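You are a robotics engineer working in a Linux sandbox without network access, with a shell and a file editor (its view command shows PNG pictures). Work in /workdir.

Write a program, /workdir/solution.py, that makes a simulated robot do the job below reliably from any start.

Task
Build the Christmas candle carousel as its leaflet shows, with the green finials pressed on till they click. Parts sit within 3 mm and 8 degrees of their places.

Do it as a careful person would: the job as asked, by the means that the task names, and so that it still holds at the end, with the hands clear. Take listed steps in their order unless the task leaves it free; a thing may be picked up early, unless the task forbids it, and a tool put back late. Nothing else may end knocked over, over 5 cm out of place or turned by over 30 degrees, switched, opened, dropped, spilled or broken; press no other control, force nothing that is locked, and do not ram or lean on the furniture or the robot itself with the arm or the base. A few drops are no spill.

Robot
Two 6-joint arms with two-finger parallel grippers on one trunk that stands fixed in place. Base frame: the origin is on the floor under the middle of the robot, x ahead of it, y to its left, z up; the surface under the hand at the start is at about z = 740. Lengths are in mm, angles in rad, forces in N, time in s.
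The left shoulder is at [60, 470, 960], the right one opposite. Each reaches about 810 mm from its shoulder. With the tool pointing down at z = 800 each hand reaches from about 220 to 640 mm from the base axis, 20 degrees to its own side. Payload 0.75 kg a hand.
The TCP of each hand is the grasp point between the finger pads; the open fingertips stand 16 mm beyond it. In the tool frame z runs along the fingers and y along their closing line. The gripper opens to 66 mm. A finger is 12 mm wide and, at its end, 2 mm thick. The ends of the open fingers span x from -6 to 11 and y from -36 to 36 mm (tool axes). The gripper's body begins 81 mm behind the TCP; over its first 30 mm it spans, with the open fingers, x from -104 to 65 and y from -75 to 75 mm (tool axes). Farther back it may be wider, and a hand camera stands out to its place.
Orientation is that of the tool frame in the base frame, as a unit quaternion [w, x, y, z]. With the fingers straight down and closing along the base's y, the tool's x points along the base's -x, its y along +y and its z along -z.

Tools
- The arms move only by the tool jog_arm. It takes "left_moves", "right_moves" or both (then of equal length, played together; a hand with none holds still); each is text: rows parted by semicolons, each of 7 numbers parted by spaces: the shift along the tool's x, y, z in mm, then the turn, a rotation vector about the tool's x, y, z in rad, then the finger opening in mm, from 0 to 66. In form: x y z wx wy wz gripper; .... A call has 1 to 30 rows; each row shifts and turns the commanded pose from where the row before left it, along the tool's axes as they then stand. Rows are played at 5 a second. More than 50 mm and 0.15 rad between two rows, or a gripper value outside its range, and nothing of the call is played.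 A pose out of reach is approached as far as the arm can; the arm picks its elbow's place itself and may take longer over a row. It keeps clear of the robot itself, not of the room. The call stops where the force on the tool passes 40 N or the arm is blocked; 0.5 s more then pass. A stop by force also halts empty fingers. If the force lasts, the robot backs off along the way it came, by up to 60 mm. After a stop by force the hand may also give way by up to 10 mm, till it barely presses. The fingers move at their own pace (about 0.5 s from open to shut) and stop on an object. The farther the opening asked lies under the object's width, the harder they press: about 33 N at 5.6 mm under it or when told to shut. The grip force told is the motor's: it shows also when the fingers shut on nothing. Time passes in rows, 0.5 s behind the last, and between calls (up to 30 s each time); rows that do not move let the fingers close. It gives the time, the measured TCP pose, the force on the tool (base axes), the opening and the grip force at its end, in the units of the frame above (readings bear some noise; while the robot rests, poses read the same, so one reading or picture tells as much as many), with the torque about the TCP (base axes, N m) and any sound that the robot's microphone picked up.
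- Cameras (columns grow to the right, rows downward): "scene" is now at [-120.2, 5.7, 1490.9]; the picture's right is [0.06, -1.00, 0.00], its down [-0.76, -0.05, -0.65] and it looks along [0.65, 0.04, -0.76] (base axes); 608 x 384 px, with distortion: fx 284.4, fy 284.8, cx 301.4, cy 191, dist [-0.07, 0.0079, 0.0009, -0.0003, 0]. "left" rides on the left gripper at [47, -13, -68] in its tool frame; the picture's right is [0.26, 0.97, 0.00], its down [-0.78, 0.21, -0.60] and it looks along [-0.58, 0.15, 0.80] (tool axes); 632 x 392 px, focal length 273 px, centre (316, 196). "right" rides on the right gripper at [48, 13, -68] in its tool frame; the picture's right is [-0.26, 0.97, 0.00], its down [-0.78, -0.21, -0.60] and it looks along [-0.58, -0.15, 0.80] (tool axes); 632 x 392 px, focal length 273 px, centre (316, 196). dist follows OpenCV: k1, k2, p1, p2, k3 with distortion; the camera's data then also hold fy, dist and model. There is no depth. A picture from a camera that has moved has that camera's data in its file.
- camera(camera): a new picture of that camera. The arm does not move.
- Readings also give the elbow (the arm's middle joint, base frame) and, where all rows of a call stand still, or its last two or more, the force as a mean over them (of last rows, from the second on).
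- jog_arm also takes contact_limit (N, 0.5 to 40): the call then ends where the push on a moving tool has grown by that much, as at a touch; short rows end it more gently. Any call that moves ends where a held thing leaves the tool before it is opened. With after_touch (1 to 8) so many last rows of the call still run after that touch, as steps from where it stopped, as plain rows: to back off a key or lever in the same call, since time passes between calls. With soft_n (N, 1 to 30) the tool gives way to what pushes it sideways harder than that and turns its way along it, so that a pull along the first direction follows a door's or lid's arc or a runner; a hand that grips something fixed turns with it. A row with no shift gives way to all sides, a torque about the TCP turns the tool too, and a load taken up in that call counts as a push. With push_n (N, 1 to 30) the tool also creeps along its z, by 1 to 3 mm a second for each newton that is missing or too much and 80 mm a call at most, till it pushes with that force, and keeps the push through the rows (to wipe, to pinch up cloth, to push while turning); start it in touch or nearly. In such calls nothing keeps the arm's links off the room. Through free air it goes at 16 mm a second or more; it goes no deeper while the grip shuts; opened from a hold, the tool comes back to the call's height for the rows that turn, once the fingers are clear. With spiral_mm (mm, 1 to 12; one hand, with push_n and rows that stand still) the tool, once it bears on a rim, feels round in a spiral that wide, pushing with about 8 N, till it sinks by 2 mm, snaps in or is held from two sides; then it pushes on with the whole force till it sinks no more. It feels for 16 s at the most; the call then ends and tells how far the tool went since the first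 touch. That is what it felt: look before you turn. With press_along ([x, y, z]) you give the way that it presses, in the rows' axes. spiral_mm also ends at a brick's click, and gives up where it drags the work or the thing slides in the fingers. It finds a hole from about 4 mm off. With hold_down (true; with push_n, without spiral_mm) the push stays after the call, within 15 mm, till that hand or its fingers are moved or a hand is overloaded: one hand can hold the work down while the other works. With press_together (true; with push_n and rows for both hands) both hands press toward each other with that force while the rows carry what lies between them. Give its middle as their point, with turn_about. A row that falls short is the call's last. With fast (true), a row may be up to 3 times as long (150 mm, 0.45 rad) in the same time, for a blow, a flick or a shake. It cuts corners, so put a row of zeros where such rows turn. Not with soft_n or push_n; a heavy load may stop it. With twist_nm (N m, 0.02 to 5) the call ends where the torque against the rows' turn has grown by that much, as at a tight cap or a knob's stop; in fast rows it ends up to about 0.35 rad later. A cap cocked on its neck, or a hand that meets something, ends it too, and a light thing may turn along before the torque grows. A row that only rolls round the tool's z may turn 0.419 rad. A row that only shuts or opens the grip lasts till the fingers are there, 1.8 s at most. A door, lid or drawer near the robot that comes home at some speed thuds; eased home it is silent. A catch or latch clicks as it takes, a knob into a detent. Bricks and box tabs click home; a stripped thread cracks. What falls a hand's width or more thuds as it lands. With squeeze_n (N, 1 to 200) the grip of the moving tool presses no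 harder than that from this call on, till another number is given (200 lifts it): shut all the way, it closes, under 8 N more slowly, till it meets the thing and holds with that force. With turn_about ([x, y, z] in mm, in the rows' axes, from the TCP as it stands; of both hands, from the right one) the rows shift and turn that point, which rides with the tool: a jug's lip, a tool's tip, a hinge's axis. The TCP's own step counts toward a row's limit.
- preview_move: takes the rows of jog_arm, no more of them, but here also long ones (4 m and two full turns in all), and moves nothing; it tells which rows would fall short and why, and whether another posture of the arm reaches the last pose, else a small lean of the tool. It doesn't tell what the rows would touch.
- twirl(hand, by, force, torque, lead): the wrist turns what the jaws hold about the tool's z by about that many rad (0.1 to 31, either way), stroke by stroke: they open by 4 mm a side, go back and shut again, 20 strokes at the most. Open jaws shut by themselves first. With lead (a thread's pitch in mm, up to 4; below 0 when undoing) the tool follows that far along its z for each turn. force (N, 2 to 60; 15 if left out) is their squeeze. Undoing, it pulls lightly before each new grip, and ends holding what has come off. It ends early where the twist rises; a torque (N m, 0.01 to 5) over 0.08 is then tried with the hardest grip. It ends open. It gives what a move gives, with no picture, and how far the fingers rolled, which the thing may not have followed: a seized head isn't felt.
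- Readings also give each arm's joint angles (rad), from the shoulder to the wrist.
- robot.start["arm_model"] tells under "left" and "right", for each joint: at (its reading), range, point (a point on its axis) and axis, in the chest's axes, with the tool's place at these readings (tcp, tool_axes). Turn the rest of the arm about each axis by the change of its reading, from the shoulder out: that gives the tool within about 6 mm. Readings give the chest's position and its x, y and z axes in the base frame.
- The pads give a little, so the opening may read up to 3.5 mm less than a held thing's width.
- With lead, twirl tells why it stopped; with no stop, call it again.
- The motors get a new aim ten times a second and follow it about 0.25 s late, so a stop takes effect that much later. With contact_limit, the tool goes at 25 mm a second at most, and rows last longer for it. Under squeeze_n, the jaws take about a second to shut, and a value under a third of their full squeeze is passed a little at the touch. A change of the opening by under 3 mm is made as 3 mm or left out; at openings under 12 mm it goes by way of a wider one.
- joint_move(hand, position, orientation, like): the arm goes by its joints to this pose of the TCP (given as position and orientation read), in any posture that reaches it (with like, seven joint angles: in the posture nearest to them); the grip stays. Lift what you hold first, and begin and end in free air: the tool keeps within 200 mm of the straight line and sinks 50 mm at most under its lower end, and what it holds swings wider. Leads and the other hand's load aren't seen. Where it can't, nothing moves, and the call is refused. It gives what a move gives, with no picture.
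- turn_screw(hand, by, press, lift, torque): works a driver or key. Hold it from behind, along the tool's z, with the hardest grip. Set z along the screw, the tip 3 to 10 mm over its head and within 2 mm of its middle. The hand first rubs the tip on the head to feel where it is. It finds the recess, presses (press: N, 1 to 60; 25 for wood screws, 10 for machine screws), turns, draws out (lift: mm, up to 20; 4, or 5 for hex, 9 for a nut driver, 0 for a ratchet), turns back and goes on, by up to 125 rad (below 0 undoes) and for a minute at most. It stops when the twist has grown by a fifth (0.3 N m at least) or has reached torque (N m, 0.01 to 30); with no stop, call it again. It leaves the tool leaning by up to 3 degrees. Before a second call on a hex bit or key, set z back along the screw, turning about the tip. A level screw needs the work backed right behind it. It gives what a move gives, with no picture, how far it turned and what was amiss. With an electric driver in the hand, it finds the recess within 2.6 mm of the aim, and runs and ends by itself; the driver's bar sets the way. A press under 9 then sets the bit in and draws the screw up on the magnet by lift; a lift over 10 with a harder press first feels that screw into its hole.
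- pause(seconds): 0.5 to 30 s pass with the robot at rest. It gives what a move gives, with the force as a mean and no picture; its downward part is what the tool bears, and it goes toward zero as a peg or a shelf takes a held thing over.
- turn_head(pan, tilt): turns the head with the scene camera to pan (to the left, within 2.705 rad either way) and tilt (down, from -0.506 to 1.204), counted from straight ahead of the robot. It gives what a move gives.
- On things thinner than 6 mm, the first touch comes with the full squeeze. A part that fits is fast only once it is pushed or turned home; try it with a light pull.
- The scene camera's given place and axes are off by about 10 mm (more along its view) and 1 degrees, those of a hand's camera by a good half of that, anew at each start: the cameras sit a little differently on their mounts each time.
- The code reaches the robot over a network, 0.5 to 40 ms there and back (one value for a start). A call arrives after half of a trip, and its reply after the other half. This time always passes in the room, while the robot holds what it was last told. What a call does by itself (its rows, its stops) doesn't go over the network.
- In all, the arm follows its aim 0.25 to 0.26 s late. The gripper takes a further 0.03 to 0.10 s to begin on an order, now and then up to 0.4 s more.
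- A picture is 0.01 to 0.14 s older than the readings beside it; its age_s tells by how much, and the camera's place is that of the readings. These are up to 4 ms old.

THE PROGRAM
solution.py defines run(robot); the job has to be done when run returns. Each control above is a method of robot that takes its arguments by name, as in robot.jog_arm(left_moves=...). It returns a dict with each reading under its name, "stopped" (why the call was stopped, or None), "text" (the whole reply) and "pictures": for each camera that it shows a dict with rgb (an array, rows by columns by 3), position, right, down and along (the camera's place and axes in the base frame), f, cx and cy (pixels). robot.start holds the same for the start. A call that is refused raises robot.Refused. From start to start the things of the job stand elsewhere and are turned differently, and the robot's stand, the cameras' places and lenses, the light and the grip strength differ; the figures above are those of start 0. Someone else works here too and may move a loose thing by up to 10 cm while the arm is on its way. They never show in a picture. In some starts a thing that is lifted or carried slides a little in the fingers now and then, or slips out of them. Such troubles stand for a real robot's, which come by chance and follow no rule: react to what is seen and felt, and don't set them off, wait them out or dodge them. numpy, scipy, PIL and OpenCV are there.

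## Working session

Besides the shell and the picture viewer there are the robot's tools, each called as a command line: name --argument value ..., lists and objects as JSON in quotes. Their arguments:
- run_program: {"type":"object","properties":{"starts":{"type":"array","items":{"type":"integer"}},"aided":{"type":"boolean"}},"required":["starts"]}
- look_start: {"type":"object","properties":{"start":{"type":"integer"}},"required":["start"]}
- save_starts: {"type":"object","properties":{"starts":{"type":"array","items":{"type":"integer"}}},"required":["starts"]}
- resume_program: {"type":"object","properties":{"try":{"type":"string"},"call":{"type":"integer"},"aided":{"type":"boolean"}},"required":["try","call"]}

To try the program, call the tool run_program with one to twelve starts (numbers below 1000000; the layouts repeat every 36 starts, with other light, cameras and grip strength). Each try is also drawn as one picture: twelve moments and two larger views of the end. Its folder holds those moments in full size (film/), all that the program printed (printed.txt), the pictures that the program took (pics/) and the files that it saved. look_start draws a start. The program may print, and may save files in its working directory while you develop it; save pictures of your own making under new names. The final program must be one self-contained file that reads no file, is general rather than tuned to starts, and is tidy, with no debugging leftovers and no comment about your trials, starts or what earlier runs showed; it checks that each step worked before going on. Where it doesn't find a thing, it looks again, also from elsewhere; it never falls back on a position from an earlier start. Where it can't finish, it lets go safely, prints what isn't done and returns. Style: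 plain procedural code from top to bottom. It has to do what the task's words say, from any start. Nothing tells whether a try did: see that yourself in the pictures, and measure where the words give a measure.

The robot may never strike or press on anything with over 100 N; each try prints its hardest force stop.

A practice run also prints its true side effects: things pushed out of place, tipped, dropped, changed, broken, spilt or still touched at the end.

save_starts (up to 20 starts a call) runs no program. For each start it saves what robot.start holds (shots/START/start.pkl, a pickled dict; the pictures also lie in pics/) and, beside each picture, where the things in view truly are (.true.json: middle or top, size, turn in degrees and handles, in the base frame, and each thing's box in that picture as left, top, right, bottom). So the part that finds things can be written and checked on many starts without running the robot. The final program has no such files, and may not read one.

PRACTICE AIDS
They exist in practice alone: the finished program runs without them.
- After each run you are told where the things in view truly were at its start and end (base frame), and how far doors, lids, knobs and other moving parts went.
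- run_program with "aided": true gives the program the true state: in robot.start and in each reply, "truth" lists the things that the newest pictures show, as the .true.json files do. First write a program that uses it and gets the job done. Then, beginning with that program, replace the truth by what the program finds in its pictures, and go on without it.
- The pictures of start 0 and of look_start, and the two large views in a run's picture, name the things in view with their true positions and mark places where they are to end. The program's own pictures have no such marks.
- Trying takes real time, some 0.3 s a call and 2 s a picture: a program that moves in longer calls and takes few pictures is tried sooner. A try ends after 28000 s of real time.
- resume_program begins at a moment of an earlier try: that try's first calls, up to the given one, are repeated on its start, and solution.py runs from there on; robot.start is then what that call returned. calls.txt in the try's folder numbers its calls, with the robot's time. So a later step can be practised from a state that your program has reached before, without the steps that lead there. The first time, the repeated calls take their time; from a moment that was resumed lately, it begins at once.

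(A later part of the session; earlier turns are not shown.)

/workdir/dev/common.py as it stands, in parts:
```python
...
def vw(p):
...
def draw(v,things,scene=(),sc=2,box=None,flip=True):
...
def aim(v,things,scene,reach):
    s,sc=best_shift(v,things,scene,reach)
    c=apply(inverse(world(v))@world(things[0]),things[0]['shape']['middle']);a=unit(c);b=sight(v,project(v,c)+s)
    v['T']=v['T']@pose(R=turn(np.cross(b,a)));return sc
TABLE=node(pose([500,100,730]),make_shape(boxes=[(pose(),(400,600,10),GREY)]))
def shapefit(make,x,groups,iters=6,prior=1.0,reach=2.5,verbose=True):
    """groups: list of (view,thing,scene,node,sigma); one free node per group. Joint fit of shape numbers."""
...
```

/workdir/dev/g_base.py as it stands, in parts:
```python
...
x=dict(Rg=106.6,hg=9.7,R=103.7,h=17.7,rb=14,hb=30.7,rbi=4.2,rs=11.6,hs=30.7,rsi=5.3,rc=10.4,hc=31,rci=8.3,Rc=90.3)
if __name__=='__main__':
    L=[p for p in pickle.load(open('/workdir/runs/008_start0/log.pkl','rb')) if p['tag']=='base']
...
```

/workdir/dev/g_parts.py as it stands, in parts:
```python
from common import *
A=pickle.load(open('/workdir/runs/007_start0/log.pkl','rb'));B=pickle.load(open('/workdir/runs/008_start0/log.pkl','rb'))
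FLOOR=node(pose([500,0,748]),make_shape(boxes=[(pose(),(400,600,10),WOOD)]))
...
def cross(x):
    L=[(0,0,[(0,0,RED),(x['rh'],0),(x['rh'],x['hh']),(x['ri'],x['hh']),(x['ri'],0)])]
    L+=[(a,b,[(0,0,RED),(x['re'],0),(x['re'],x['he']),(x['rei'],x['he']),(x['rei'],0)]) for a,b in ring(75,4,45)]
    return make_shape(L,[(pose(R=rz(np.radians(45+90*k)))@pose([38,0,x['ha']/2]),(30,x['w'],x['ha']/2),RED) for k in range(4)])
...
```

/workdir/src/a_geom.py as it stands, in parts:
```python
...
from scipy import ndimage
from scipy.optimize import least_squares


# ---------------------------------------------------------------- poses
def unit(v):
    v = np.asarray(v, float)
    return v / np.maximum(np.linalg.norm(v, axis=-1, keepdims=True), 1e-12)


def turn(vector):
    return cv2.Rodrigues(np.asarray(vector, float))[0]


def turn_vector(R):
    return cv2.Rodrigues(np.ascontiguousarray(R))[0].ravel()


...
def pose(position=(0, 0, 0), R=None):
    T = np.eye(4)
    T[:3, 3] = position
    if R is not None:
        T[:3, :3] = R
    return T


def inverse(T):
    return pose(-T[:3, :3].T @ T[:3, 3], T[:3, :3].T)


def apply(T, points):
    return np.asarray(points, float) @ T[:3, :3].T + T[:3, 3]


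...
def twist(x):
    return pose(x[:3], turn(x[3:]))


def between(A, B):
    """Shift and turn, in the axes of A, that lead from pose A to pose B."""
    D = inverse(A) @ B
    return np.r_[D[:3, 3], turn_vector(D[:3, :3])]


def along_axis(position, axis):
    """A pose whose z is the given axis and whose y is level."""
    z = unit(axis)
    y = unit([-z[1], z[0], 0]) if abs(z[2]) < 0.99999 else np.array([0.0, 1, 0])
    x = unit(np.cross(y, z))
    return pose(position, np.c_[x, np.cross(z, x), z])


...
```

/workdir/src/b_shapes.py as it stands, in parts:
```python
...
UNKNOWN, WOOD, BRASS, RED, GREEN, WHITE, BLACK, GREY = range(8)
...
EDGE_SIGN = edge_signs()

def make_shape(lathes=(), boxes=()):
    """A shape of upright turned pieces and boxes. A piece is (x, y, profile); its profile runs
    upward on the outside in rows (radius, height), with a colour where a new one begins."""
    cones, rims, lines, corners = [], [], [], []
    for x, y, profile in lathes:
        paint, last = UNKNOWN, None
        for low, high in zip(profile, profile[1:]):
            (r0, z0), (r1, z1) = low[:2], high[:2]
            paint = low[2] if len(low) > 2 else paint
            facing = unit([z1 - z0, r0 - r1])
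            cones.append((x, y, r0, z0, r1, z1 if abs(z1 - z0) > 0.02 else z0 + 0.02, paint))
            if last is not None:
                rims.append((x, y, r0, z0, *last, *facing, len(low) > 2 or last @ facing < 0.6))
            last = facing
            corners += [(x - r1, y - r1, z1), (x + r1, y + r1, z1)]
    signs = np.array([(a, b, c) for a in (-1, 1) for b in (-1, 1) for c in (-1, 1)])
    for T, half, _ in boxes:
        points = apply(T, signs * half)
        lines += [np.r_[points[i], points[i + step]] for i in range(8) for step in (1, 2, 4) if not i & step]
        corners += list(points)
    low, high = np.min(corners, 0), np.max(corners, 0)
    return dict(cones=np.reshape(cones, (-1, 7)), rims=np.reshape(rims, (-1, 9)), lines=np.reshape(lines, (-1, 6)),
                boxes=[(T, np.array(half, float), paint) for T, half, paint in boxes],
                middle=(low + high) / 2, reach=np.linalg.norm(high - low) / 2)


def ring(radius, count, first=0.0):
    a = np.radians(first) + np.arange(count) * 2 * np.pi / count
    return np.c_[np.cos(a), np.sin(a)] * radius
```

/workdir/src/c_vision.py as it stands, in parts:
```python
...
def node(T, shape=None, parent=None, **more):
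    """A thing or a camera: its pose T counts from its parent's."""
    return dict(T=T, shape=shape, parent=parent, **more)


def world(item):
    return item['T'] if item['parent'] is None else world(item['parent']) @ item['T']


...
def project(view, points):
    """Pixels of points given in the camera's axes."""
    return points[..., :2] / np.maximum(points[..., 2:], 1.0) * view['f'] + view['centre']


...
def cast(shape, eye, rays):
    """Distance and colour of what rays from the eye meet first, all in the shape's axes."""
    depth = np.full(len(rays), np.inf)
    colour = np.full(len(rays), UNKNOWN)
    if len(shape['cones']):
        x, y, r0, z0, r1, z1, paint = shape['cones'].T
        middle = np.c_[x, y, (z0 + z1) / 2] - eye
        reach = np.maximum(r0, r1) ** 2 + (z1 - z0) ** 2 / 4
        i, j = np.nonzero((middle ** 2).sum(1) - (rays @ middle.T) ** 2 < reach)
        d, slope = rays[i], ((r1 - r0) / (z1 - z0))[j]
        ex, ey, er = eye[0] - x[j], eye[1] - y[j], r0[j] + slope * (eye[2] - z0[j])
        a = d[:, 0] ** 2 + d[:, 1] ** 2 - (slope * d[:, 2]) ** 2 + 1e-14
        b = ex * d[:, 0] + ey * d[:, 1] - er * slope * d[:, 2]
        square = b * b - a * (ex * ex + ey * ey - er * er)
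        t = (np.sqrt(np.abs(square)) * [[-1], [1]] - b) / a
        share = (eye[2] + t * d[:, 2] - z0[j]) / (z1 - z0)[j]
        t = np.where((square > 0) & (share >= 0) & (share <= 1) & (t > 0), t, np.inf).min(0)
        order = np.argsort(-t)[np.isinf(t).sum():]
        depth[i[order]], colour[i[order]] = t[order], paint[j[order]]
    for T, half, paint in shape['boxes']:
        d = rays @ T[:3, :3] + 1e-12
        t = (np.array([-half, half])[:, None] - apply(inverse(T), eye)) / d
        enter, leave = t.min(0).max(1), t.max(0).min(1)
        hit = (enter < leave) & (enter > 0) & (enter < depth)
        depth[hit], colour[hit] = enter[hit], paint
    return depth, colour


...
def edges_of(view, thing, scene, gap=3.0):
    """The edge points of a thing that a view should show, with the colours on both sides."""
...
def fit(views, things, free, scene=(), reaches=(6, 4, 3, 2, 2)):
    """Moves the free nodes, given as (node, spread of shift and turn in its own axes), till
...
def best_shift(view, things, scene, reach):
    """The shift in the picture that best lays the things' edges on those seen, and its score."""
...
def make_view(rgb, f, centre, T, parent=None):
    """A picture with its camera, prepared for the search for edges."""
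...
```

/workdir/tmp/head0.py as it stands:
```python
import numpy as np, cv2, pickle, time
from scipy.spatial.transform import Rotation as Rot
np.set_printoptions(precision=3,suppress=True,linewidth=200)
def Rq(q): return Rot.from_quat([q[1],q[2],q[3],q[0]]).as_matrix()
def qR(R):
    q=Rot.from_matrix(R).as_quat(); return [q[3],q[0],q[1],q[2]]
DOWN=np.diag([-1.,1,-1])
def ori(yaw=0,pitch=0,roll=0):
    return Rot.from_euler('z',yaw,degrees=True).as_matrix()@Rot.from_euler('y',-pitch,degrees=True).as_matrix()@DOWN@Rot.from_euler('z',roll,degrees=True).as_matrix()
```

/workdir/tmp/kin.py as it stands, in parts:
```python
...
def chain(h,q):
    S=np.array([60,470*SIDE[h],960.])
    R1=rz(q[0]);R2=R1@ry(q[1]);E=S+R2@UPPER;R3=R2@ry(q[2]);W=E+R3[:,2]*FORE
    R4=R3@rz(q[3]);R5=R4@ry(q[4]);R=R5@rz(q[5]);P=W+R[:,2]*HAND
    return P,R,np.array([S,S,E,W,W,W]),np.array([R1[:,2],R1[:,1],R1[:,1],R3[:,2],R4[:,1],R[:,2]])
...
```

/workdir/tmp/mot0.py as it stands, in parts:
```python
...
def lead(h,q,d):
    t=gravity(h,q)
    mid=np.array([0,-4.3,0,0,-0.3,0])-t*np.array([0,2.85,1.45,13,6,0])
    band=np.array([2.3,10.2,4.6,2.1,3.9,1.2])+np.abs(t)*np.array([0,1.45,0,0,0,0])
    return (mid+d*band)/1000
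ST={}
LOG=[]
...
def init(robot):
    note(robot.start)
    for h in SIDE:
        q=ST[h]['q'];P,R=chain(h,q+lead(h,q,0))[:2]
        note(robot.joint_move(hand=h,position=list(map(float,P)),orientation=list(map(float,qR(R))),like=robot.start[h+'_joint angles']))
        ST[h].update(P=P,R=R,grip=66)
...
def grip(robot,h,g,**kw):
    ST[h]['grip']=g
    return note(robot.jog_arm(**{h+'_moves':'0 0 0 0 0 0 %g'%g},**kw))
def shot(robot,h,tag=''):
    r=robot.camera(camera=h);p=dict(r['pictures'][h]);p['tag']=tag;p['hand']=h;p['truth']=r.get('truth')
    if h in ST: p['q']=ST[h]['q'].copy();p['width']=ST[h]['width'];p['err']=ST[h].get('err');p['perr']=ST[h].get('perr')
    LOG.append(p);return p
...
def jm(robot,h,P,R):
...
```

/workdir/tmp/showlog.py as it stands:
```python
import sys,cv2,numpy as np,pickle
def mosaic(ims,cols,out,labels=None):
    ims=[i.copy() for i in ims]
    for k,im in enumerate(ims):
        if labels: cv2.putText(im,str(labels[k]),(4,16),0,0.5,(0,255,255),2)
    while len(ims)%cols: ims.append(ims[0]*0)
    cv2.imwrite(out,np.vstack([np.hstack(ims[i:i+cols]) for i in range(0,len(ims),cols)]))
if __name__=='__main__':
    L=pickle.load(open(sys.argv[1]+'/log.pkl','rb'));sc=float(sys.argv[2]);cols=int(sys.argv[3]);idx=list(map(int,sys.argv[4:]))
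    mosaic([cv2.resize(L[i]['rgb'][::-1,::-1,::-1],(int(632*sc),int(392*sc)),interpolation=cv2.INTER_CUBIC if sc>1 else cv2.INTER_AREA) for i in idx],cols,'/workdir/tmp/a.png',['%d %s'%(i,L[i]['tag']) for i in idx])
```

View /workdir/tmp/a.png

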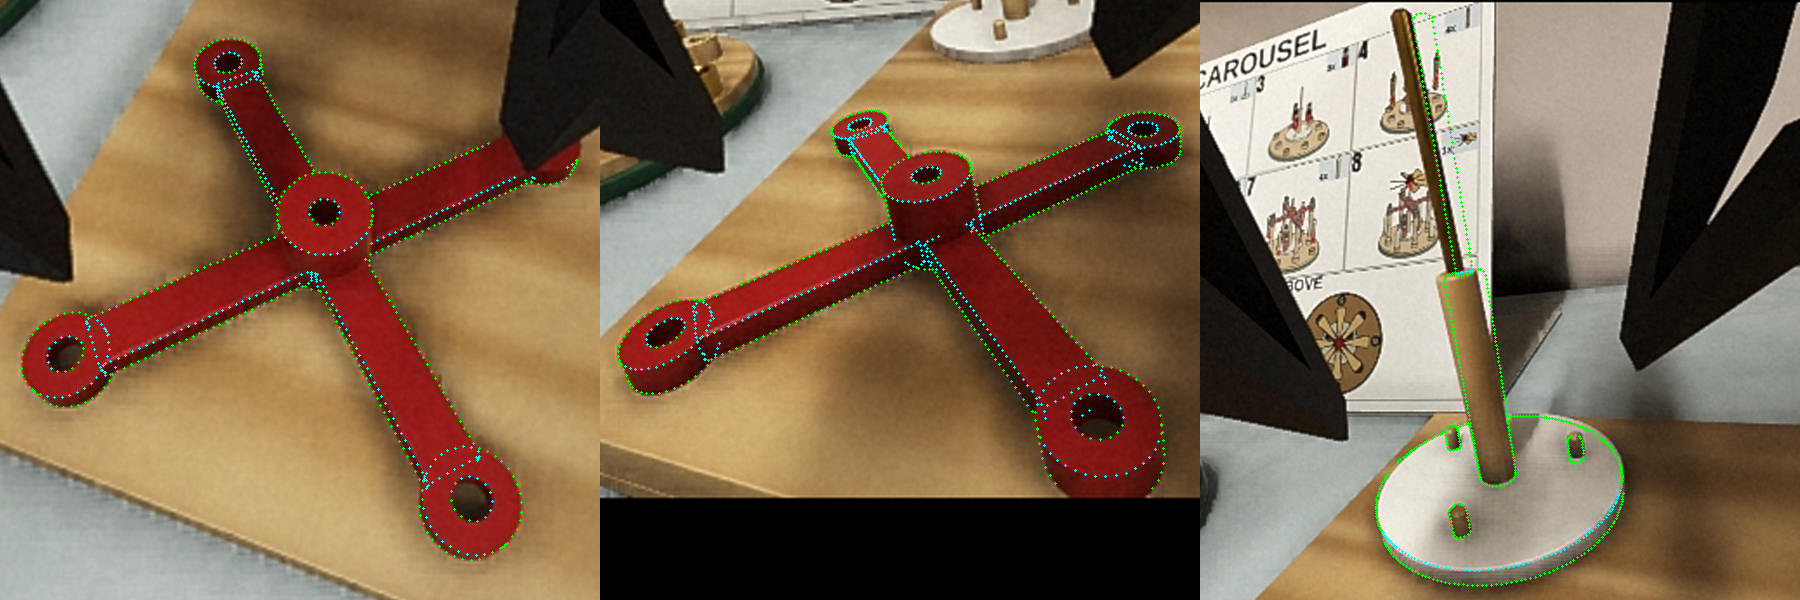

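```bash
cd /workdir/dev; cat > g_parts2.py <<'E'
from common import *
A=pickle.load(open('/workdir/runs/007_start0/log.pkl','rb'));B=pickle.load(open('/workdir/runs/008_start0/log.pkl','rb'))
import kin
C0=pose([48.6,-12,-67.2],turn(turn_vector(np.array([[0.257,0.966,0],[-0.776,0.206,-0.596],[-0.576,0.153,0.803]]).T)))@twist([2,1,15,.011,-.008,.008])
def V(p):
    v=vw(p)
    if p['hand']=='left': v['T']=pose(*kin.chain('left',p['q']+[.004,.0088,-.005,-.003,.044,.048])[:2])@C0
    else: v['T']=v['T']@pose([0,0,-8])
    return v
def unwarp(v,t,z0,z1,r,sc):
    T=inverse(world(v))@world(t);eye=inverse(T)[:3,3];u=unit([eye[0],eye[1],0]);w=np.cross([0,0,1],u)
    Z,R=np.meshgrid(np.arange(z1,z0,-1/sc),np.arange(-r,r,1/sc),indexing='ij')
    px=project(v,apply(T,R[...,None]*w+Z[...,None]*np.array([0,0,1.])))
    im=cv2.remap(v['rgb'][:,:,::-1],px.astype(np.float32),None,cv2.INTER_CUBIC)
    im=(255*(im/255)**0.7).astype(np.uint8)
    for z in range(int(z0//5*5),int(z1)+1,5):
        y=int((z1-z)*sc);cv2.line(im,(0,y),(10,y),(255,255,0),1)
        if z%10==0: cv2.putText(im,str(z),(12,y+4),0,.4,(255,255,0),1)
    e=edges_of(v,t,[t],1.5);P=e['local'];d=P-eye;P=eye+d*(-(eye@u)/(d@u))[:,None]
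    for p in P: cv2.circle(im,(int((p@w+r)*sc),int((z1-p[2])*sc)),1,(0,255,0),-1)
    return cv2.copyMakeBorder(im[:760],0,max(0,760-len(im)),0,0,cv2.BORDER_CONSTANT)
CS=[10,10,10,.01,.01,.01]
def run(mk,x,items,reach=25):
    G=[]
    for p,T in items:
        t=node(T,mk(x));v=V(p);aim(v,[t],[],reach);fit([v],[t],[(v,CS)],reaches=(10,8,6,6,4,4,3,2));G.append((v,t,[],v,CS))
    x=shapefit(mk,x,G,6,1.5,reach=4,verbose=False);x=shapefit(mk,x,G,6,1);return x,G
def lying(c,yaw,tilt,h):
    a=np.radians(yaw);b=np.radians(tilt);z=np.array([np.cos(a)*np.sin(b),np.sin(a)*np.sin(b),np.cos(b)]);return along_axis(np.array(c)-z*h/2,z)
def singer(x): return make_shape([(0,0,[(0,0,RED),(9.5,0),(x['r1'],x['z1']),(x['r2'],x['z2'],WHITE),(x['r3'],x['z2']+.8),(x['r3'],x['z3']-.8),(x['r4'],x['z3'],WOOD),(x['r5'],x['z5']),(x['r5'],x['z5']+2.5),(x['r5']-1.3,x['z6'],BLACK),(x['r7'],x['z6']),(x['r7'],x['z7']),(x['r8'],x['z7']),(x['r9'],50),(0,50)])])
def finial(x): return make_shape([(0,0,[(0,0,GREEN),(8.5,0),(x['r1'],x['z1']),(x['r2'],x['z2']),(x['r3'],x['z3']),(x['r4'],x['z4']),(0,x['H'])])])
def pillar(x): return make_shape([(0,0,[(0,11,WOOD),(x['r0'],11),(x['r0'],x['z0']),(x['r1'],x['z1']),(x['r2'],x['z2']),(x['r2b'],x['z2b']),(x['r3'],x['z3']),(x['r4'],x['z4']),(x['r5'],x['z5']),(x['r6'],x['z6']),(x['r7'],x['z7']),(9,x['z8']),(9,x['z9']),(x['rp'],x['z9']),(x['rp'],127.5),(x['rp']-1.5,129),(0,129)])])
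def candle(x): return make_shape([(0,0,[(0,12,WHITE),(7,12),(7,x['z1']),(x['r2'],x['z2']),(0,x['z2']+.5)])])
def rotor(x): return make_shape([(0,0,[(0,0,RED),(x['r0'],0),(x['r0'],x['z0']),(x['r1'],x['z1']),(8,x['z2']),(x['r3'],x['z3']),(0,x['H'])])])
if __name__=='__main__':
  ims=[]
  x,G=run(singer,dict(r1=8.5,z1=26,r2=6.5,z2=28.5,r3=7.5,z3=32.5,r4=4,r5=6,z5=35.5,z6=41,r7=7.8,z7=42.3,r8=5,r9=5.5),[(B[7],pose([464,386,758])),(B[10],pose([382,279,758])),(A[15],lying([428,491,749],92,91.5,50)),(A[16],lying([428,491,749],92,91.5,50))])
  ims+=[unwarp(*G[i][:2],-3,54,12,13) for i in(0,2)]
  x,G=run(finial,dict(r1=8.3,z1=11,r2=5,z2=14,r3=6.3,z3=17,r4=3.5,z4=22,H=24),[(A[13],lying([316,496,748],160,99,24)),(A[14],lying([316,496,748],160,99,24))],40)
  ims+=[unwarp(*G[i][:2],-3,28,12,13) for i in(0,1)]
  x,G=run(pillar,dict(r0=9,z0=15,r1=6,z1=21,r2=7.5,z2=30,r2b=7.5,z2b=40,r3=5.5,z3=58,r4=6.3,z4=72,r5=8,z5=79,r6=7.8,z6=100,r7=6.5,z7=104,z8=109,z9=111,rp=3.7),[(B[8],pose([557,381,747])),(B[8],pose([560,327,747])),(B[9],pose([557,381,747])),(B[7],pose([560,327,747]))])
  ims+=[unwarp(*G[i][:2],3,133,15,5.8) for i in(1,2)]
  x,G=run(candle,dict(z1=61,r2=2.5,z2=68),[(B[7],pose([500,432,746])),(A[16],pose([500,432,746])),(A[16],pose([503,378,746]))])
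  ims+=[unwarp(*G[i][:2],3,80,12,8) for i in(0,)]
  x,G=run(rotor,dict(r0=12,z0=16,r1=8.3,z1=18,z2=31,r3=5,z3=35,H=37),[(B[i],pose([471,-308,758])) for i in range(3)],45)
  ims+=[unwarp(*G[i][:2],-3,42,16,7) for i in(2,)]
  cv2.imwrite('/workdir/tmp/a.png',np.hstack(ims))
E
python3 g_parts2.py
```

```text
{'r1': 8.64, 'z1': 25.98, 'r2': 7.79, 'z2': 28.73, 'r3': 7.01, 'z3': 32.48, 'r4': 4.63, 'r5': 6.32, 'z5': 35.18, 'z6': 41.36, 'r7': 7.35, 'z7': 41.42, 'r8': 5.19, 'r9': 5.8} share [0.82 0.88 0.81 0.87]
{'r1': 8.05, 'z1': 11.13, 'r2': 5.76, 'z2': 14.11, 'r3': 7.03, 'z3': 17.94, 'r4': 4.96, 'z4': 22.75, 'H': 24.96} share [0.97 0.92]
{'r0': 9.09, 'z0': 18.26, 'r1': 6.28, 'z1': 23.45, 'r2': 7.95, 'z2': 32.03, 'r2b': 7.7, 'z2b': 38.91, 'r3': 5.99, 'z3': 56.22, 'r4': 5.91, 'z4': 67.42, 'r5': 8.33, 'z5': 73.79, 'r6': 8.5, 'z6': 99.29, 'r7': 7.0, 'z7': 103.48, 'z8': 107.92, 'z9': 111.49, 'rp': 3.93} share [0.81 0.91 0.97 0.94]
{'z1': 63.21, 'r2': 3.1, 'z2': 70.7} share [0.9  0.89 0.93]
{'r0': 11.68, 'z0': 16.59, 'r1': 8.24, 'z1': 18.72, 'z2': 31.32, 'r3': 4.89, 'z3': 34.56, 'H': 36.7} share [0.81 0.79 0.77]
```

View /workdir/tmp/a.png

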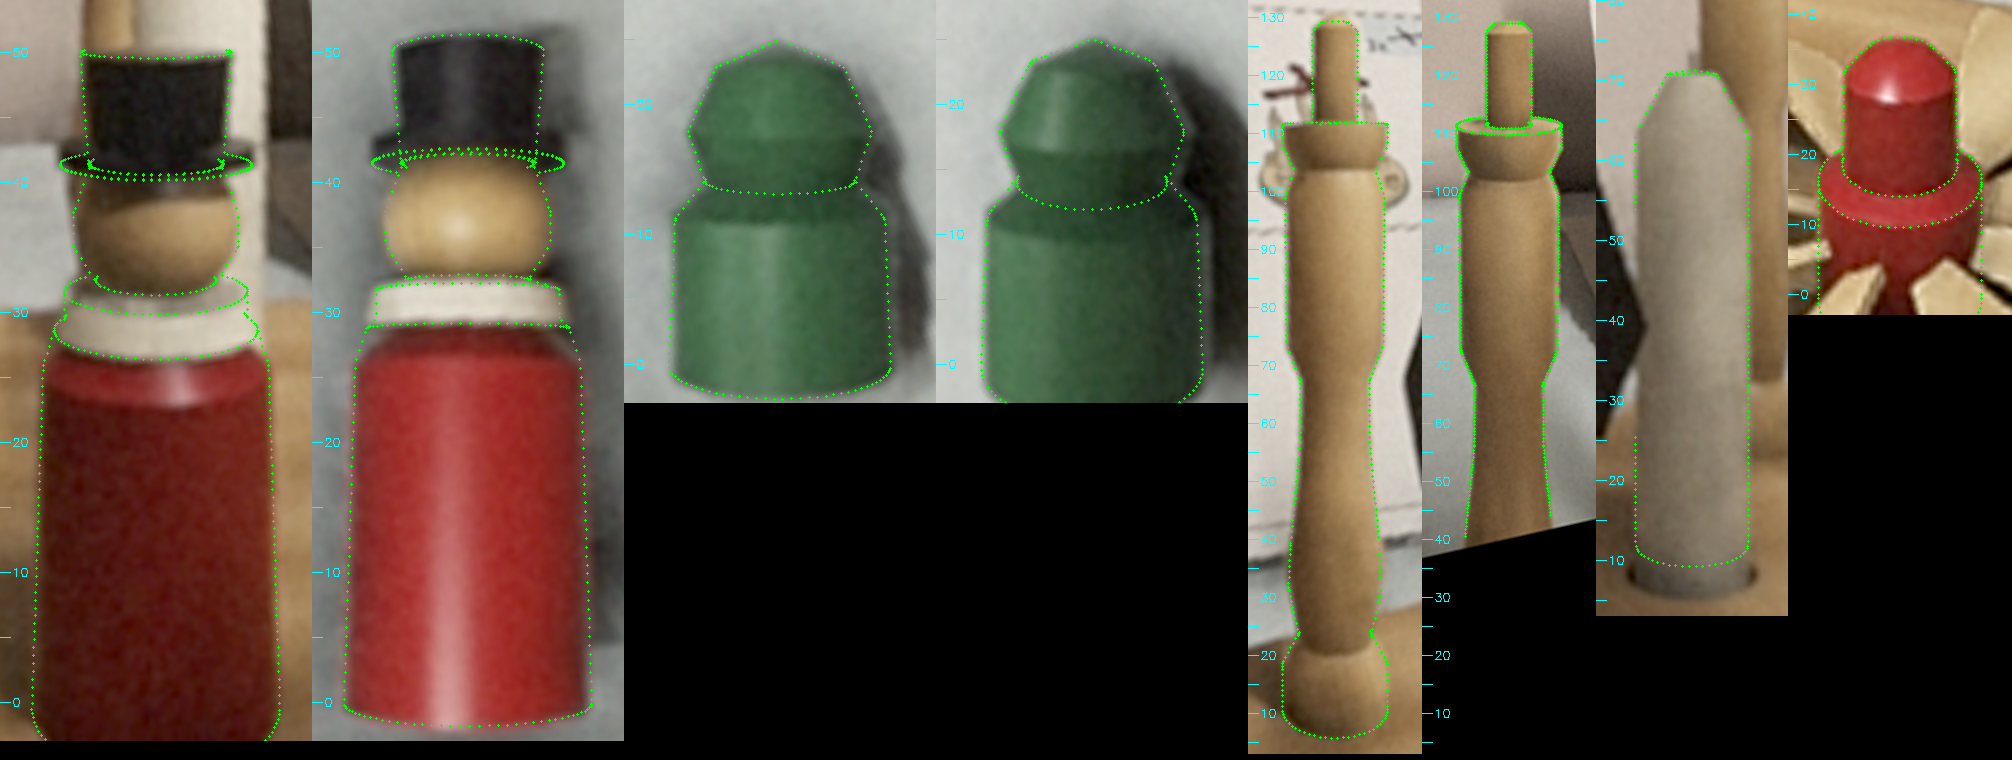

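```bash
cd /workdir; cat tmp/head0.py tmp/kin.py tmp/mot0.py > solution.py; cat >> solution.py <<'E'
def run(robot):
    out=open('out.txt','w')
    def txt(tag,r): print(tag,'|',r['stopped'],'|',[l for l in r['text'].split('\n') if not l.startswith(('right_','left_o','left_e','left_w','chest','head'))],file=out)
    init(robot)
    jm(robot,'right',[380,-130,1000],ori(80,55))
    h='left'
    for yaw in (0,-90,90,-150):
        jm(robot,h,[400,130,930],ori(yaw));robot.pause(seconds=.5);p=shot(robot,'right','hand');p['other']=ST[h]['q']
    jm(robot,h,[400,60,990],ori(-90,90));robot.pause(seconds=.5);p=shot(robot,'right','hand');p['other']=ST[h]['q']
    jm(robot,h,[300,350,900],ori(0))
    grip(robot,h,0)
    txt('jm',jm(robot,h,[290,350,790],ori(0)))
    J=lambda s,**k: robot.jog_arm(left_moves=s,**k)
    Z='0 0 0 0 0 0 0'
    txt('touch',J(';'.join(['0 0 5 0 0 0 0']*14),contact_limit=12))
    txt('zero',J(Z))
    txt('up',J('0 0 -40 0 0 0 0'));txt('down',J('0 0 20 0 0 0 0'))
    txt('jm',jm(robot,h,[290,350,790],ori(0)))
    for i in range(7): txt('press',J(';'.join(['0 0 5 0 0 0 0']*2)))
    txt('jm',jm(robot,h,[290,350,770],ori(0)))
    txt('jm',jm(robot,h,[290,350,745],ori(0)))
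    txt('jm',jm(robot,h,[290,350,765],ori(0)))
    txt('push',J(';'.join([Z]*10),push_n=10))
    txt('zero',J(Z))
    txt('up',J('0 0 -40 0 0 0 0'));txt('down',J('0 0 20 0 0 0 0'))
    txt('spiral',J(';'.join([Z]*3),push_n=10,spiral_mm=3))
    txt('up',J('0 0 -40 0 0 0 0'))
    txt('short',J(';'.join(['45 0 0 0 0 0 0']*4)))
    out.close()
    pickle.dump(LOG,open('log.pkl','wb'))
E
```

```text
(no output)
```

run_program --starts '[0]' --aided true

```text
start 0: the program ran to its end; ended at 68 s after 43 calls; force stops 4, the hardest at 82 N; side effects: none; picture: runs/009_start0/film.png
truly, at the start (base frame, mm): turned pillar middle [554.0, 435.0, 811.0], turned -87.0 degrees; carousel candle middle [500.0, 432.0, 782.0], turned -87.0 degrees; turned pillar middle [557.0, 381.0, 811.0], turned -87.0 degrees; carousel candle middle [503.0, 378.0, 782.0], turned -87.0 degrees; turned pillar middle [560.0, 327.0, 811.0], turned -87.0 degrees; carousel candle middle [506.0, 324.0, 782.0], turned -87.0 degrees; turned pillar middle [564.0, 273.0, 811.0], turned -87.0 degrees; carousel candle middle [510.0, 270.0, 782.0], turned -87.0 degrees; carol singer middle [464.0, 386.0, 783.0], turned -158.0 degrees; carol singer middle [428.0, 491.0, 749.0], turned 1.0 degrees; carol singer middle [382.0, 279.0, 783.0], turned -100.0 degrees; carousel platform middle [552.0, -131.0, 831.0], turned -95.0 degrees; red top cross middle [380.0, -135.0, 769.0], turned -95.0 degrees; wooden rotor middle [471.0, -308.0, 777.0], turned -90.0 degrees; green finial middle [316.0, 496.0, 748.0], turned 109.0 degrees; green finial middle [380.0, 248.0, 766.0], turned 85.0 degrees
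truly, at the end (base frame, mm): turned pillar middle [554.0, 435.0, 811.0], turned -87.0 degrees; carousel candle middle [500.0, 432.0, 782.0], turned -87.0 degrees; turned pillar middle [557.0, 381.0, 811.0], turned -87.0 degrees; carousel candle middle [503.0, 378.0, 782.0], turned -87.0 degrees; turned pillar middle [560.0, 327.0, 811.0], turned -87.0 degrees; carousel candle middle [506.0, 324.0, 782.0], turned -87.0 degrees; turned pillar middle [564.0, 273.0, 811.0], turned -87.0 degrees; carousel candle middle [510.0, 270.0, 782.0], turned -87.0 degrees; carol singer middle [464.0, 386.0, 783.0], turned -158.0 degrees; carol singer middle [428.0, 491.0, 749.0], turned 1.0 degrees; carol singer middle [382.0, 279.0, 783.0], turned -100.0 degrees; carousel platform middle [552.0, -131.0, 831.0], turned -95.0 degrees; red top cross middle [380.0, -135.0, 769.0], turned -95.0 degrees; wooden rotor middle [471.0, -308.0, 777.0], turned -90.0 degrees; green finial middle [316.0, 496.0, 748.0], turned 109.0 degrees; green finial middle [380.0, 248.0, 766.0], turned 85.0 degrees
STOPPED stopped (left hand): the force on the tool passed its limit at 44 N (the readings are from after the stop); the commanded pose is now the measured one
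```

```bash
cd /workdir; sed "s/'left_joint angles[^']*', //; s/'left_gripper_width[^']*', //; s/'left_grip_force[^']*'//; s/\"left joints allow[^\"]*\"//; s/left_//g" runs/009_start0/out.txt; cd dev; cat > g_hand.py <<'E'
from common import *
import kin
L=pickle.load(open('/workdir/runs/009_start0/log.pkl','rb'));ims=[]
for p in L:
    v=vw(p);H=pose(*kin.chain('left',p['other']+[.004,.0088,-.005,-.003,.044,.048])[:2]);v['T']=v['T']@pose([0,0,-8])
    T=inverse(v['T'])@H;eye=inverse(T)[:3,3];k=np.abs(eye-[0,0,-60]).argmax();print(eye)
    sc=1.6;a,b=np.meshgrid(np.arange(-130,130,1/sc),np.arange(-250,30,1/sc))
    P=[np.stack([a*0,a,b],-1),np.stack([a,a*0,b],-1),np.stack([a,b+110,a*0-85],-1)][k]
    im=cv2.remap(p['rgb'][:,:,::-1],project(v,apply(T,P)).astype(np.float32),None,cv2.INTER_CUBIC);im=(255*(im/255)**0.5).astype(np.uint8)
    for x in range(-100,101,50): cv2.line(im,(int((x+130)*sc),0),(int((x+130)*sc),999),(255,255,0),1)
    for z in range(-200,1,50): y=int((z+250-(10 if k==2 else 0))*sc);cv2.line(im,(0,y),(999,y),(255,255,0),1)
    ims.append(im)
mosaic(ims,3,'/workdir/tmp/a.png')
E
python3 g_hand.py
```

```text
jm | None | ['time: 28.5', 'position: [291.1, 349.7, 791.0]', 'contact_force: [2.9, -0.3, 6.8]', , 'joint angles: [0.48, 0.152, 0.0, 2.447, 0.0, 0.538, 0.478]']
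touch | stopped in row 9 (left hand): the force on the tool changed by as much as was asked; the commanded pose now lies on the row's line, as far along as the tool got | ['time: 30.9', 'position: [290.5, 349.7, 756.0]', 'contact_force: [-2.8, 1.0, 5.8]', , , "stopped in row 9 (left hand): the force on the tool changed by as much as was asked; the commanded pose now lies on the row's line, as far along as the tool got"]
zero | None | ['time: 31.6', 'position: [290.5, 349.7, 756.0]', 'contact_force: [-2.3, 2.0, 6.2]', 'mean force: [-2.64, 1.41, 6.06]', , ]
up | None | ['time: 32.3', 'position: [285.5, 352.5, 788.1]', 'contact_force: [0.3, 1.0, -10.8]', , ]
down | None | ['time: 33.0', 'position: [291.0, 349.4, 779.3]', 'contact_force: [-2.7, 1.1, 6.2]', , ]
jm | None | ['time: 33.8', 'position: [284.6, 353.1, 781.2]', 'contact_force: [-0.7, 2.1, -12.1]', , 'joint angles: [0.482, 0.188, 0.0, 2.447, -0.002, 0.541, 0.48]']
press | None | ['time: 34.7', 'position: [290.2, 349.8, 781.4]', 'contact_force: [-2.0, 1.6, 5.8]', , ]
press | None | ['time: 35.6', 'position: [291.1, 349.3, 771.7]', 'contact_force: [-1.5, 0.6, 6.9]', , ]
press | None | ['time: 36.5', 'position: [291.2, 349.2, 761.6]', 'contact_force: [-1.1, 0.4, 6.7]', , ]
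press | None | ['time: 37.4', 'position: [291.6, 349.0, 755.5]', 'contact_force: [-3.6, 4.3, 28.6]', , ]
press | stopped in row 2 (left hand): the force on the tool passed its limit at 82 N (the readings are from after the stop); the commanded pose is now the measured one | ['time: 38.3', 'position: [292.3, 350.4, 755.7]', 'contact_force: [-5.9, 4.7, 18.0]', , , 'stops so far: 1, the hardest at 82 N', 'stopped in row 2 (left hand): the force on the tool passed its limit at 82 N (the readings are from after the stop); the commanded pose is now the measured one']
press | stopped in row 2 (left hand): the force on the tool passed its limit at 48 N (the readings are from after the stop); the commanded pose is now the measured one | ['time: 39.4', 'position: [292.2, 350.5, 755.8]', 'contact_force: [-2.5, 1.5, 8.2]', , , 'stops so far: 2, the hardest at 82 N', 'stopped in row 2 (left hand): the force on the tool passed its limit at 48 N (the readings are from after the stop); the commanded pose is now the measured one']
press | stopped in row 2 (left hand): the force on the tool passed its limit at 43 N (the readings are from after the stop); the commanded pose is now the measured one | ['time: 40.6', 'position: [292.2, 350.5, 755.8]', 'contact_force: [-3.5, 1.1, 7.7]', , , 'stops so far: 3, the hardest at 82 N', 'stopped in row 2 (left hand): the force on the tool passed its limit at 43 N (the readings are from after the stop); the commanded pose is now the measured one']
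jm | None | ['time: 41.4', 'position: [287.5, 352.8, 761.2]', 'contact_force: [9.3, -3.7, -11.4]', , 'stops so far: 3, the hardest at 82 N']
jm | stopped (left hand): the force on the tool passed its limit at 44 N (the readings are from after the stop); the commanded pose is now the measured one | ['time: 42.4', 'position: [291.1, 351.2, 755.8]', 'contact_force: [-2.8, 0.9, 8.5]', , 'stops so far: 4, the hardest at 82 N', 'stopped (left hand): the force on the tool passed its limit at 44 N (the readings are from after the stop); the commanded pose is now the measured one']
jm | None | ['time: 43.2', 'position: [290.8, 349.9, 765.1]', 'contact_force: [8.1, -2.7, -12.3]', , 'stops so far: 4, the hardest at 82 N']
push | None | ['time: 45.7', 'position: [295.0, 347.4, 755.8]', 'contact_force: [-1.7, 2.8, 22.6]', 'mean force: [2.0, -0.05, 11.51]', , , 'stops so far: 4, the hardest at 82 N']
zero | None | ['time: 46.4', 'position: [295.0, 347.4, 755.8]', 'contact_force: [-2.4, 1.5, 22.8]', 'mean force: [-1.59, 1.44, 22.38]', , , 'stops so far: 4, the hardest at 82 N']
up | None | ['time: 47.1', 'position: [289.6, 350.6, 784.1]', 'contact_force: [5.1, -2.9, -9.3]', , , 'stops so far: 4, the hardest at 82 N']
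down | None | ['time: 47.8', 'position: [294.0, 348.0, 774.6]', 'contact_force: [1.9, -0.4, 6.8]', , , 'stops so far: 4, the hardest at 82 N']
spiral | None | ['time: 66.3', 'position: [294.3, 347.2, 755.8]', 'contact_force: [10.4, -1.2, 14.7]', 'mean force: [-2.2, 0.99, 14.88]', , , 'the left tool went since the first touch: [0.1, -0.2, 0.0]', 'stops so far: 4, the hardest at 82 N']
up | None | ['time: 67.0', 'position: [285.1, 351.0, 784.5]', 'contact_force: [9.1, -3.2, -9.3]', , , 'stops so far: 4, the hardest at 82 N']
short | None | ['time: 67.9', 'position: [202.8, 351.4, 789.1]', 'contact_force: [7.8, -4.8, -7.6]', , "left hand out of reach, approached as far as the arm can: row 2 (row 2: the arm would meet the robot's body; short by 7.0 mm and 0.0 rad)", , 'stops so far: 4, the hardest at 82 N']
[  31.77 -354.4   -83.23]
[-353.41  -34.39  -84.12]
[353.22  29.8  -82.62]
[-207.51  287.65  -83.81]
[-18.08 -67.4  275.71]
```

View /workdir/tmp/a.png

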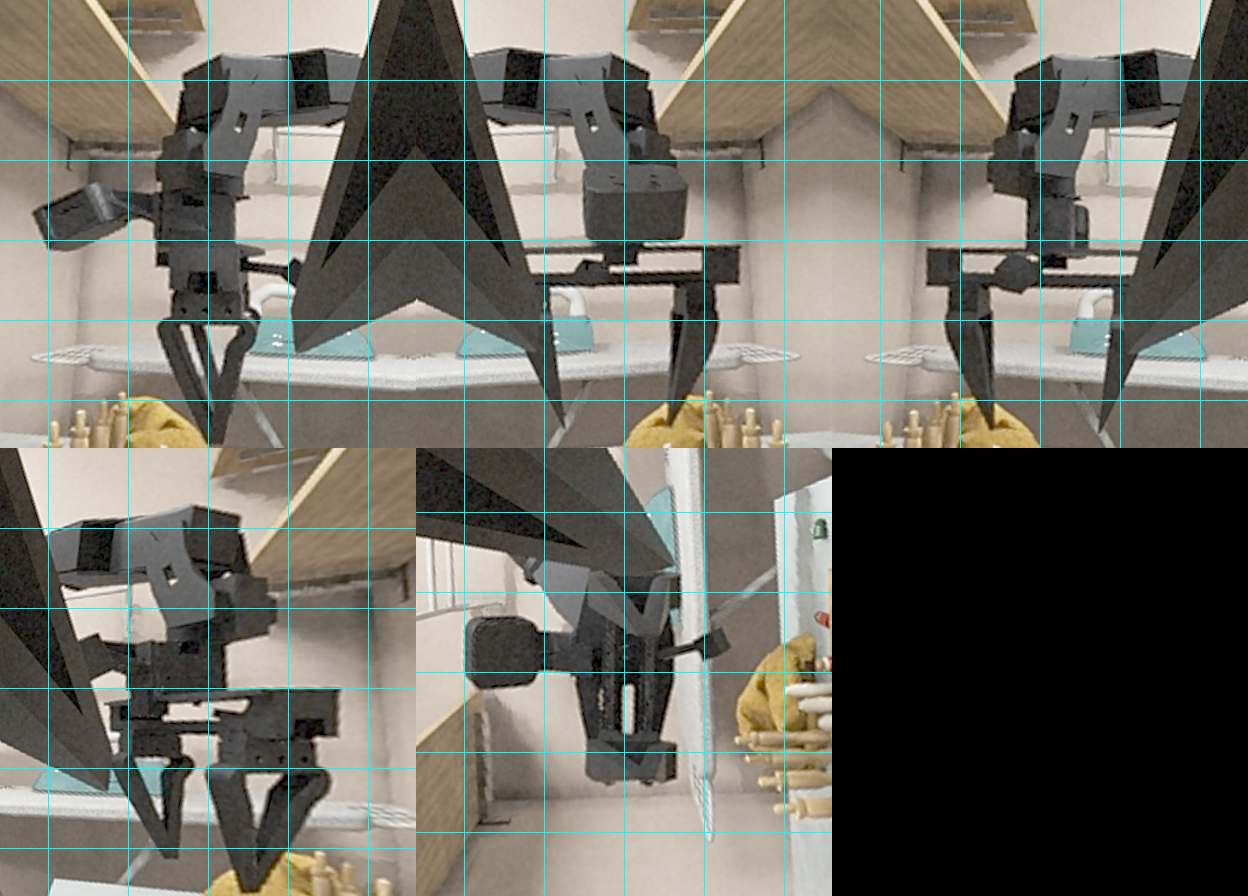

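```bash
cd /workdir
python3 - <<'E'
s=open('src/b_shapes.py').read()
a=s.index("    signs = np.array([(a, b, c)");b=s.index("def ring(")
s=s[:a]+'''    solids = []
    for points, paint in blocks:
        lines += [np.r_[points[i], points[i + step]] for i in range(8) for step in (1, 2, 4) if not i & step]
        corners += list(points)
        solids.append((ConvexHull(points).equations, paint))
    low, high = np.min(corners, 0), np.max(corners, 0)
    return dict(cones=np.reshape(cones, (-1, 7)), rims=np.reshape(rims, (-1, 9)), lines=np.reshape(lines, (-1, 6)),
                blocks=solids, middle=(low + high) / 2, reach=np.linalg.norm(high - low) / 2)


def box(xs, ys, zs):
    return np.array([(x, y, z) for x in xs for y in ys for z in zs], float)


'''+s[b:]
s=s.replace("lathes=(), boxes=()","lathes=(), blocks=()").replace("and boxes.","and eight-cornered blocks.")
open('src/b_shapes.py','w').write(s)
s=open('src/c_vision.py').read()
a=s.index("    for T, half, paint in shape['boxes']");b=s.index("        hit = (enter < leave)")
s=s[:a]+'''    for planes, paint in shape['blocks']:
        rate = rays @ planes[:, :3].T + 1e-12
        t = -(planes[:, :3] @ eye + planes[:, 3]) / rate
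        enter, leave = np.where(rate < 0, t, -np.inf).max(1), np.where(rate > 0, t, np.inf).min(1)
'''+s[b:]
open('src/c_vision.py','w').write(s)
s=open('src/a_geom.py').read()
s=s.replace("import least_squares\n","import least_squares\nfrom scipy.spatial import ConvexHull\n")
open('src/a_geom.py','w').write(s)
s=open('dev/common.py').read()
s=s.replace("make_shape(boxes=[(pose(),(400,600,10),GREY)])","make_shape(blocks=[(box((-400,400),(-600,600),(-10,10)),GREY)])")
open('dev/common.py','w').write(s)
E
cd dev; cat > g_fing.py <<'E'
from common import *
def mkw(x,w):
    B=[]
    for s in(1,-1):
        pts=[(sx*hx,s*(w/2+(t if o else i)),z) for sx in(-1,1) for o in(0,1) for hx,t,i,z in(((x['x0'] if sx>0 else x['xm0']),x['t0'],0,16),((x['x1'] if sx>0 else x['xm1']),x['t1'],x['i1'],-30))]
        B.append((np.array(pts),BLACK))
    return make_shape(blocks=B)
x=dict(x0=6,xm0=6,t0=2,x1=21,xm1=21,t1=18,i1=0)
CAM={h:pose([48.8,-12.5*s,-67.7],turn(turn_vector(np.array([[0.257*s,0.966,0],[-0.776,0.206*s,-0.596],[-0.576,0.153*s,0.803]]).T))) for h,s in(('left',1),('right',-1))}
EDGE_SIGN[UNKNOWN,BLACK]=-.7;EDGE_SIGN[BLACK,UNKNOWN]=.7
t=node(pose(),mkw(x,66));G=[];S=[8,8,15,.012,.012,.012]
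for s in range(36):
    d=pickle.load(open(f'/workdir/shots/{s}/start.pkl','rb'))
    for h in CAM:
        p=d['pictures'][h];v=make_view(p['rgb'],p['f'],(315.5,195.5),CAM[h]);v['h']=h;G.append(v)
def find(v):
    best=(0,)
    for dz in range(-24,25,4):
        v['T']=CAM[v['h']]@pose([0,0,dz]);sh,sc=best_shift(v,[t],[],36)
        if sc>best[0]: best=(sc,dz,sh)
    v['T']=CAM[v['h']]@pose(np.r_[-best[2]*(90-best[1])/v['f'],best[1]])
    fit([v],[t],[(v,S)],reaches=(16,12,8,6,4,3,2));return t['share']
for rnd in range(2):
    sh=[find(v) for v in G]
    for k in range(3):
        x=shapefit(lambda x:mkw(x,66),x,[(v,t,[],v,[8,8,15,1e-4,1e-4,1e-4]) for v,a in zip(G,sh) if a>np.median(sh)],1,2,reach=4,verbose=False)
        for v in G: v['T'][:3,:3]=CAM[v['h']][:3,:3];fit([v],[t],[(v,S)],reaches=(8,6,4,3,2));v['sh']=t['share']
    print({k:round(float(a),2) for k,a in x.items()})
print(np.array([v['sh'] for v in G]))
for h in CAM:
    D=np.array([between(CAM[h],v['T']) for v in G if v['h']==h and v['sh']>.7])*[1,1,1,1e3,1e3,1e3];print(h,D.mean(0),D.std(0),D[0])
mosaic([draw(G[i],[t],sc=1) for i in (0,1,11,13)],2,'/workdir/tmp/a.png')
E
time python3 g_fing.py
```

```text
{'x0': 6.11, 'xm0': 6.48, 't0': 1.92, 'x1': 20.88, 'xm1': 20.77, 't1': 17.97, 'i1': 0.06}
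{'x0': 6.56, 'xm0': 6.69, 't0': 1.91, 'x1': 21.15, 'xm1': 20.04, 't1': 17.9, 'i1': 0.08}
[0.38 0.21 0.35 0.22 0.15 0.35 0.19 0.09 0.22 0.28 0.36 0.15 0.33 0.24 0.18 0.38 0.29 0.19 0.26 0.21 0.29 0.25 0.17 0.12 0.2  0.29 0.08 0.35 0.35 0.14 0.17 0.37 0.12 0.33 0.19 0.17 0.13 0.19 0.13
 0.18 0.16 0.29 0.2  0.16 0.24 0.32 0.3  0.17 0.11 0.16 0.27 0.13 0.3  0.3  0.23 0.27 0.27 0.43 0.19 0.19 0.21 0.2  0.17 0.2  0.29 0.15 0.26 0.12 0.24 0.27 0.19 0.2 ]Traceback (most recent call last):
  File "/workdir/dev/g_fing.py", line 31, in <module>
    D=np.array([between(CAM[h],v['T']) for v in G if v['h']==h and v['sh']>.7])*[1,1,1,1e3,1e3,1e3];print(h,D.mean(0),D.std(0),D[0])
      ~~~~~~~~~~~~~~~~~~~~~~~~~~~~~~~~~~~~~~~~~~~~~~~~~~~~~~~~~~~~~~~~~~~~~~~~~^~~~~~~~~~~~~~~~~~~~
ValueError: operands could not be broadcast together with shapes (0,) (6,) 

real	1m39.948s
user	2m58.491s
sys	0m9.455s
```

View /workdir/tmp/a.png

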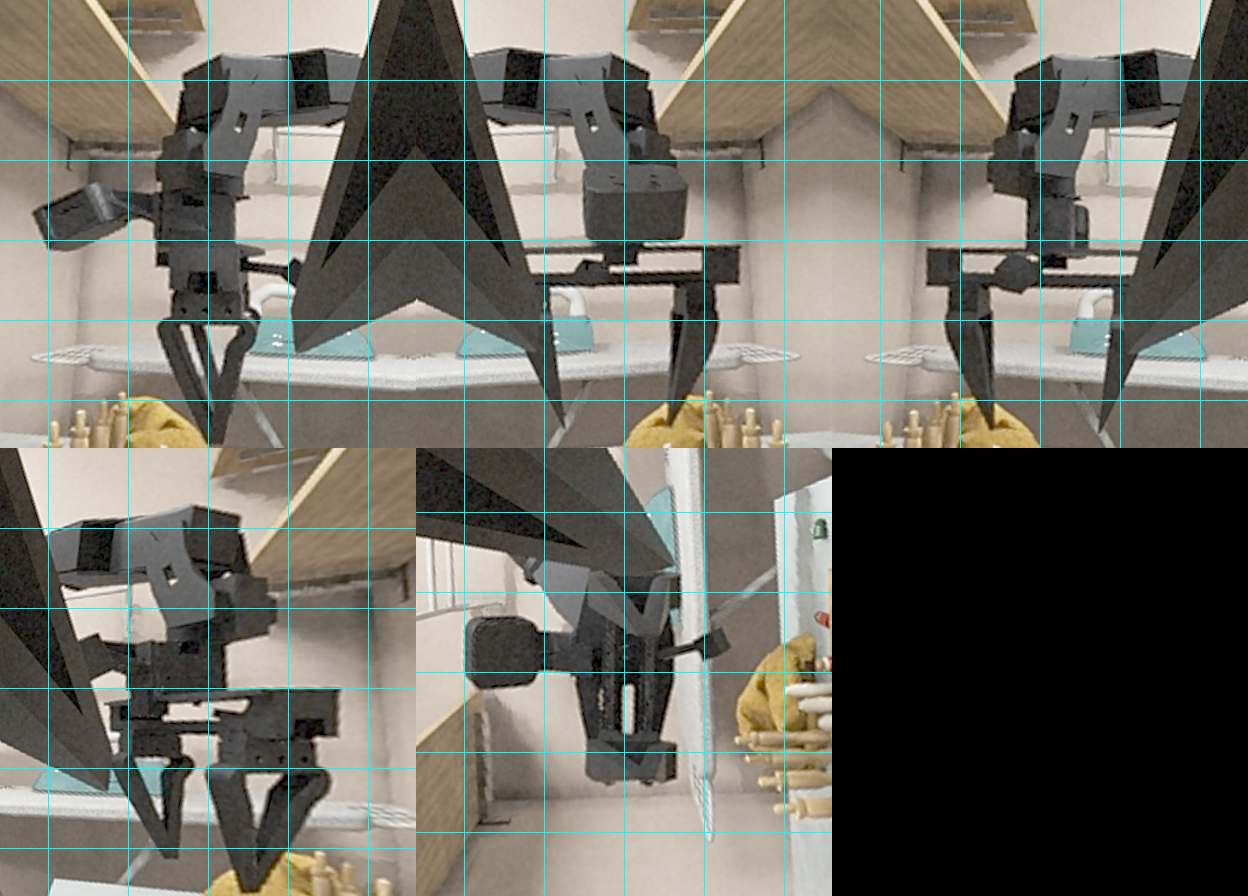

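```bash
cd /workdir/dev; export OMP_NUM_THREADS=1; python3 - <<'E'
exec(open('g_fing.py').read().split('for rnd')[0].replace('range(36)','range(1)'))
ims=[]
for v in G:
    print(find(v),between(CAM[v['h']],v['T']))
    v['rgb']=(255*(v['smooth']/255)**0.5).astype(np.uint8)
    ims.append(draw(v,[t],sc=1.2))
mosaic(ims,2,'/workdir/tmp/a.png')
E
```

```text
0.2771043696177449 [-3.04  1.1  21.59  0.02  0.03 -0.02]
0.2385554689345425 [-0.41 -4.42 -0.06  0.   -0.02 -0.01]
```

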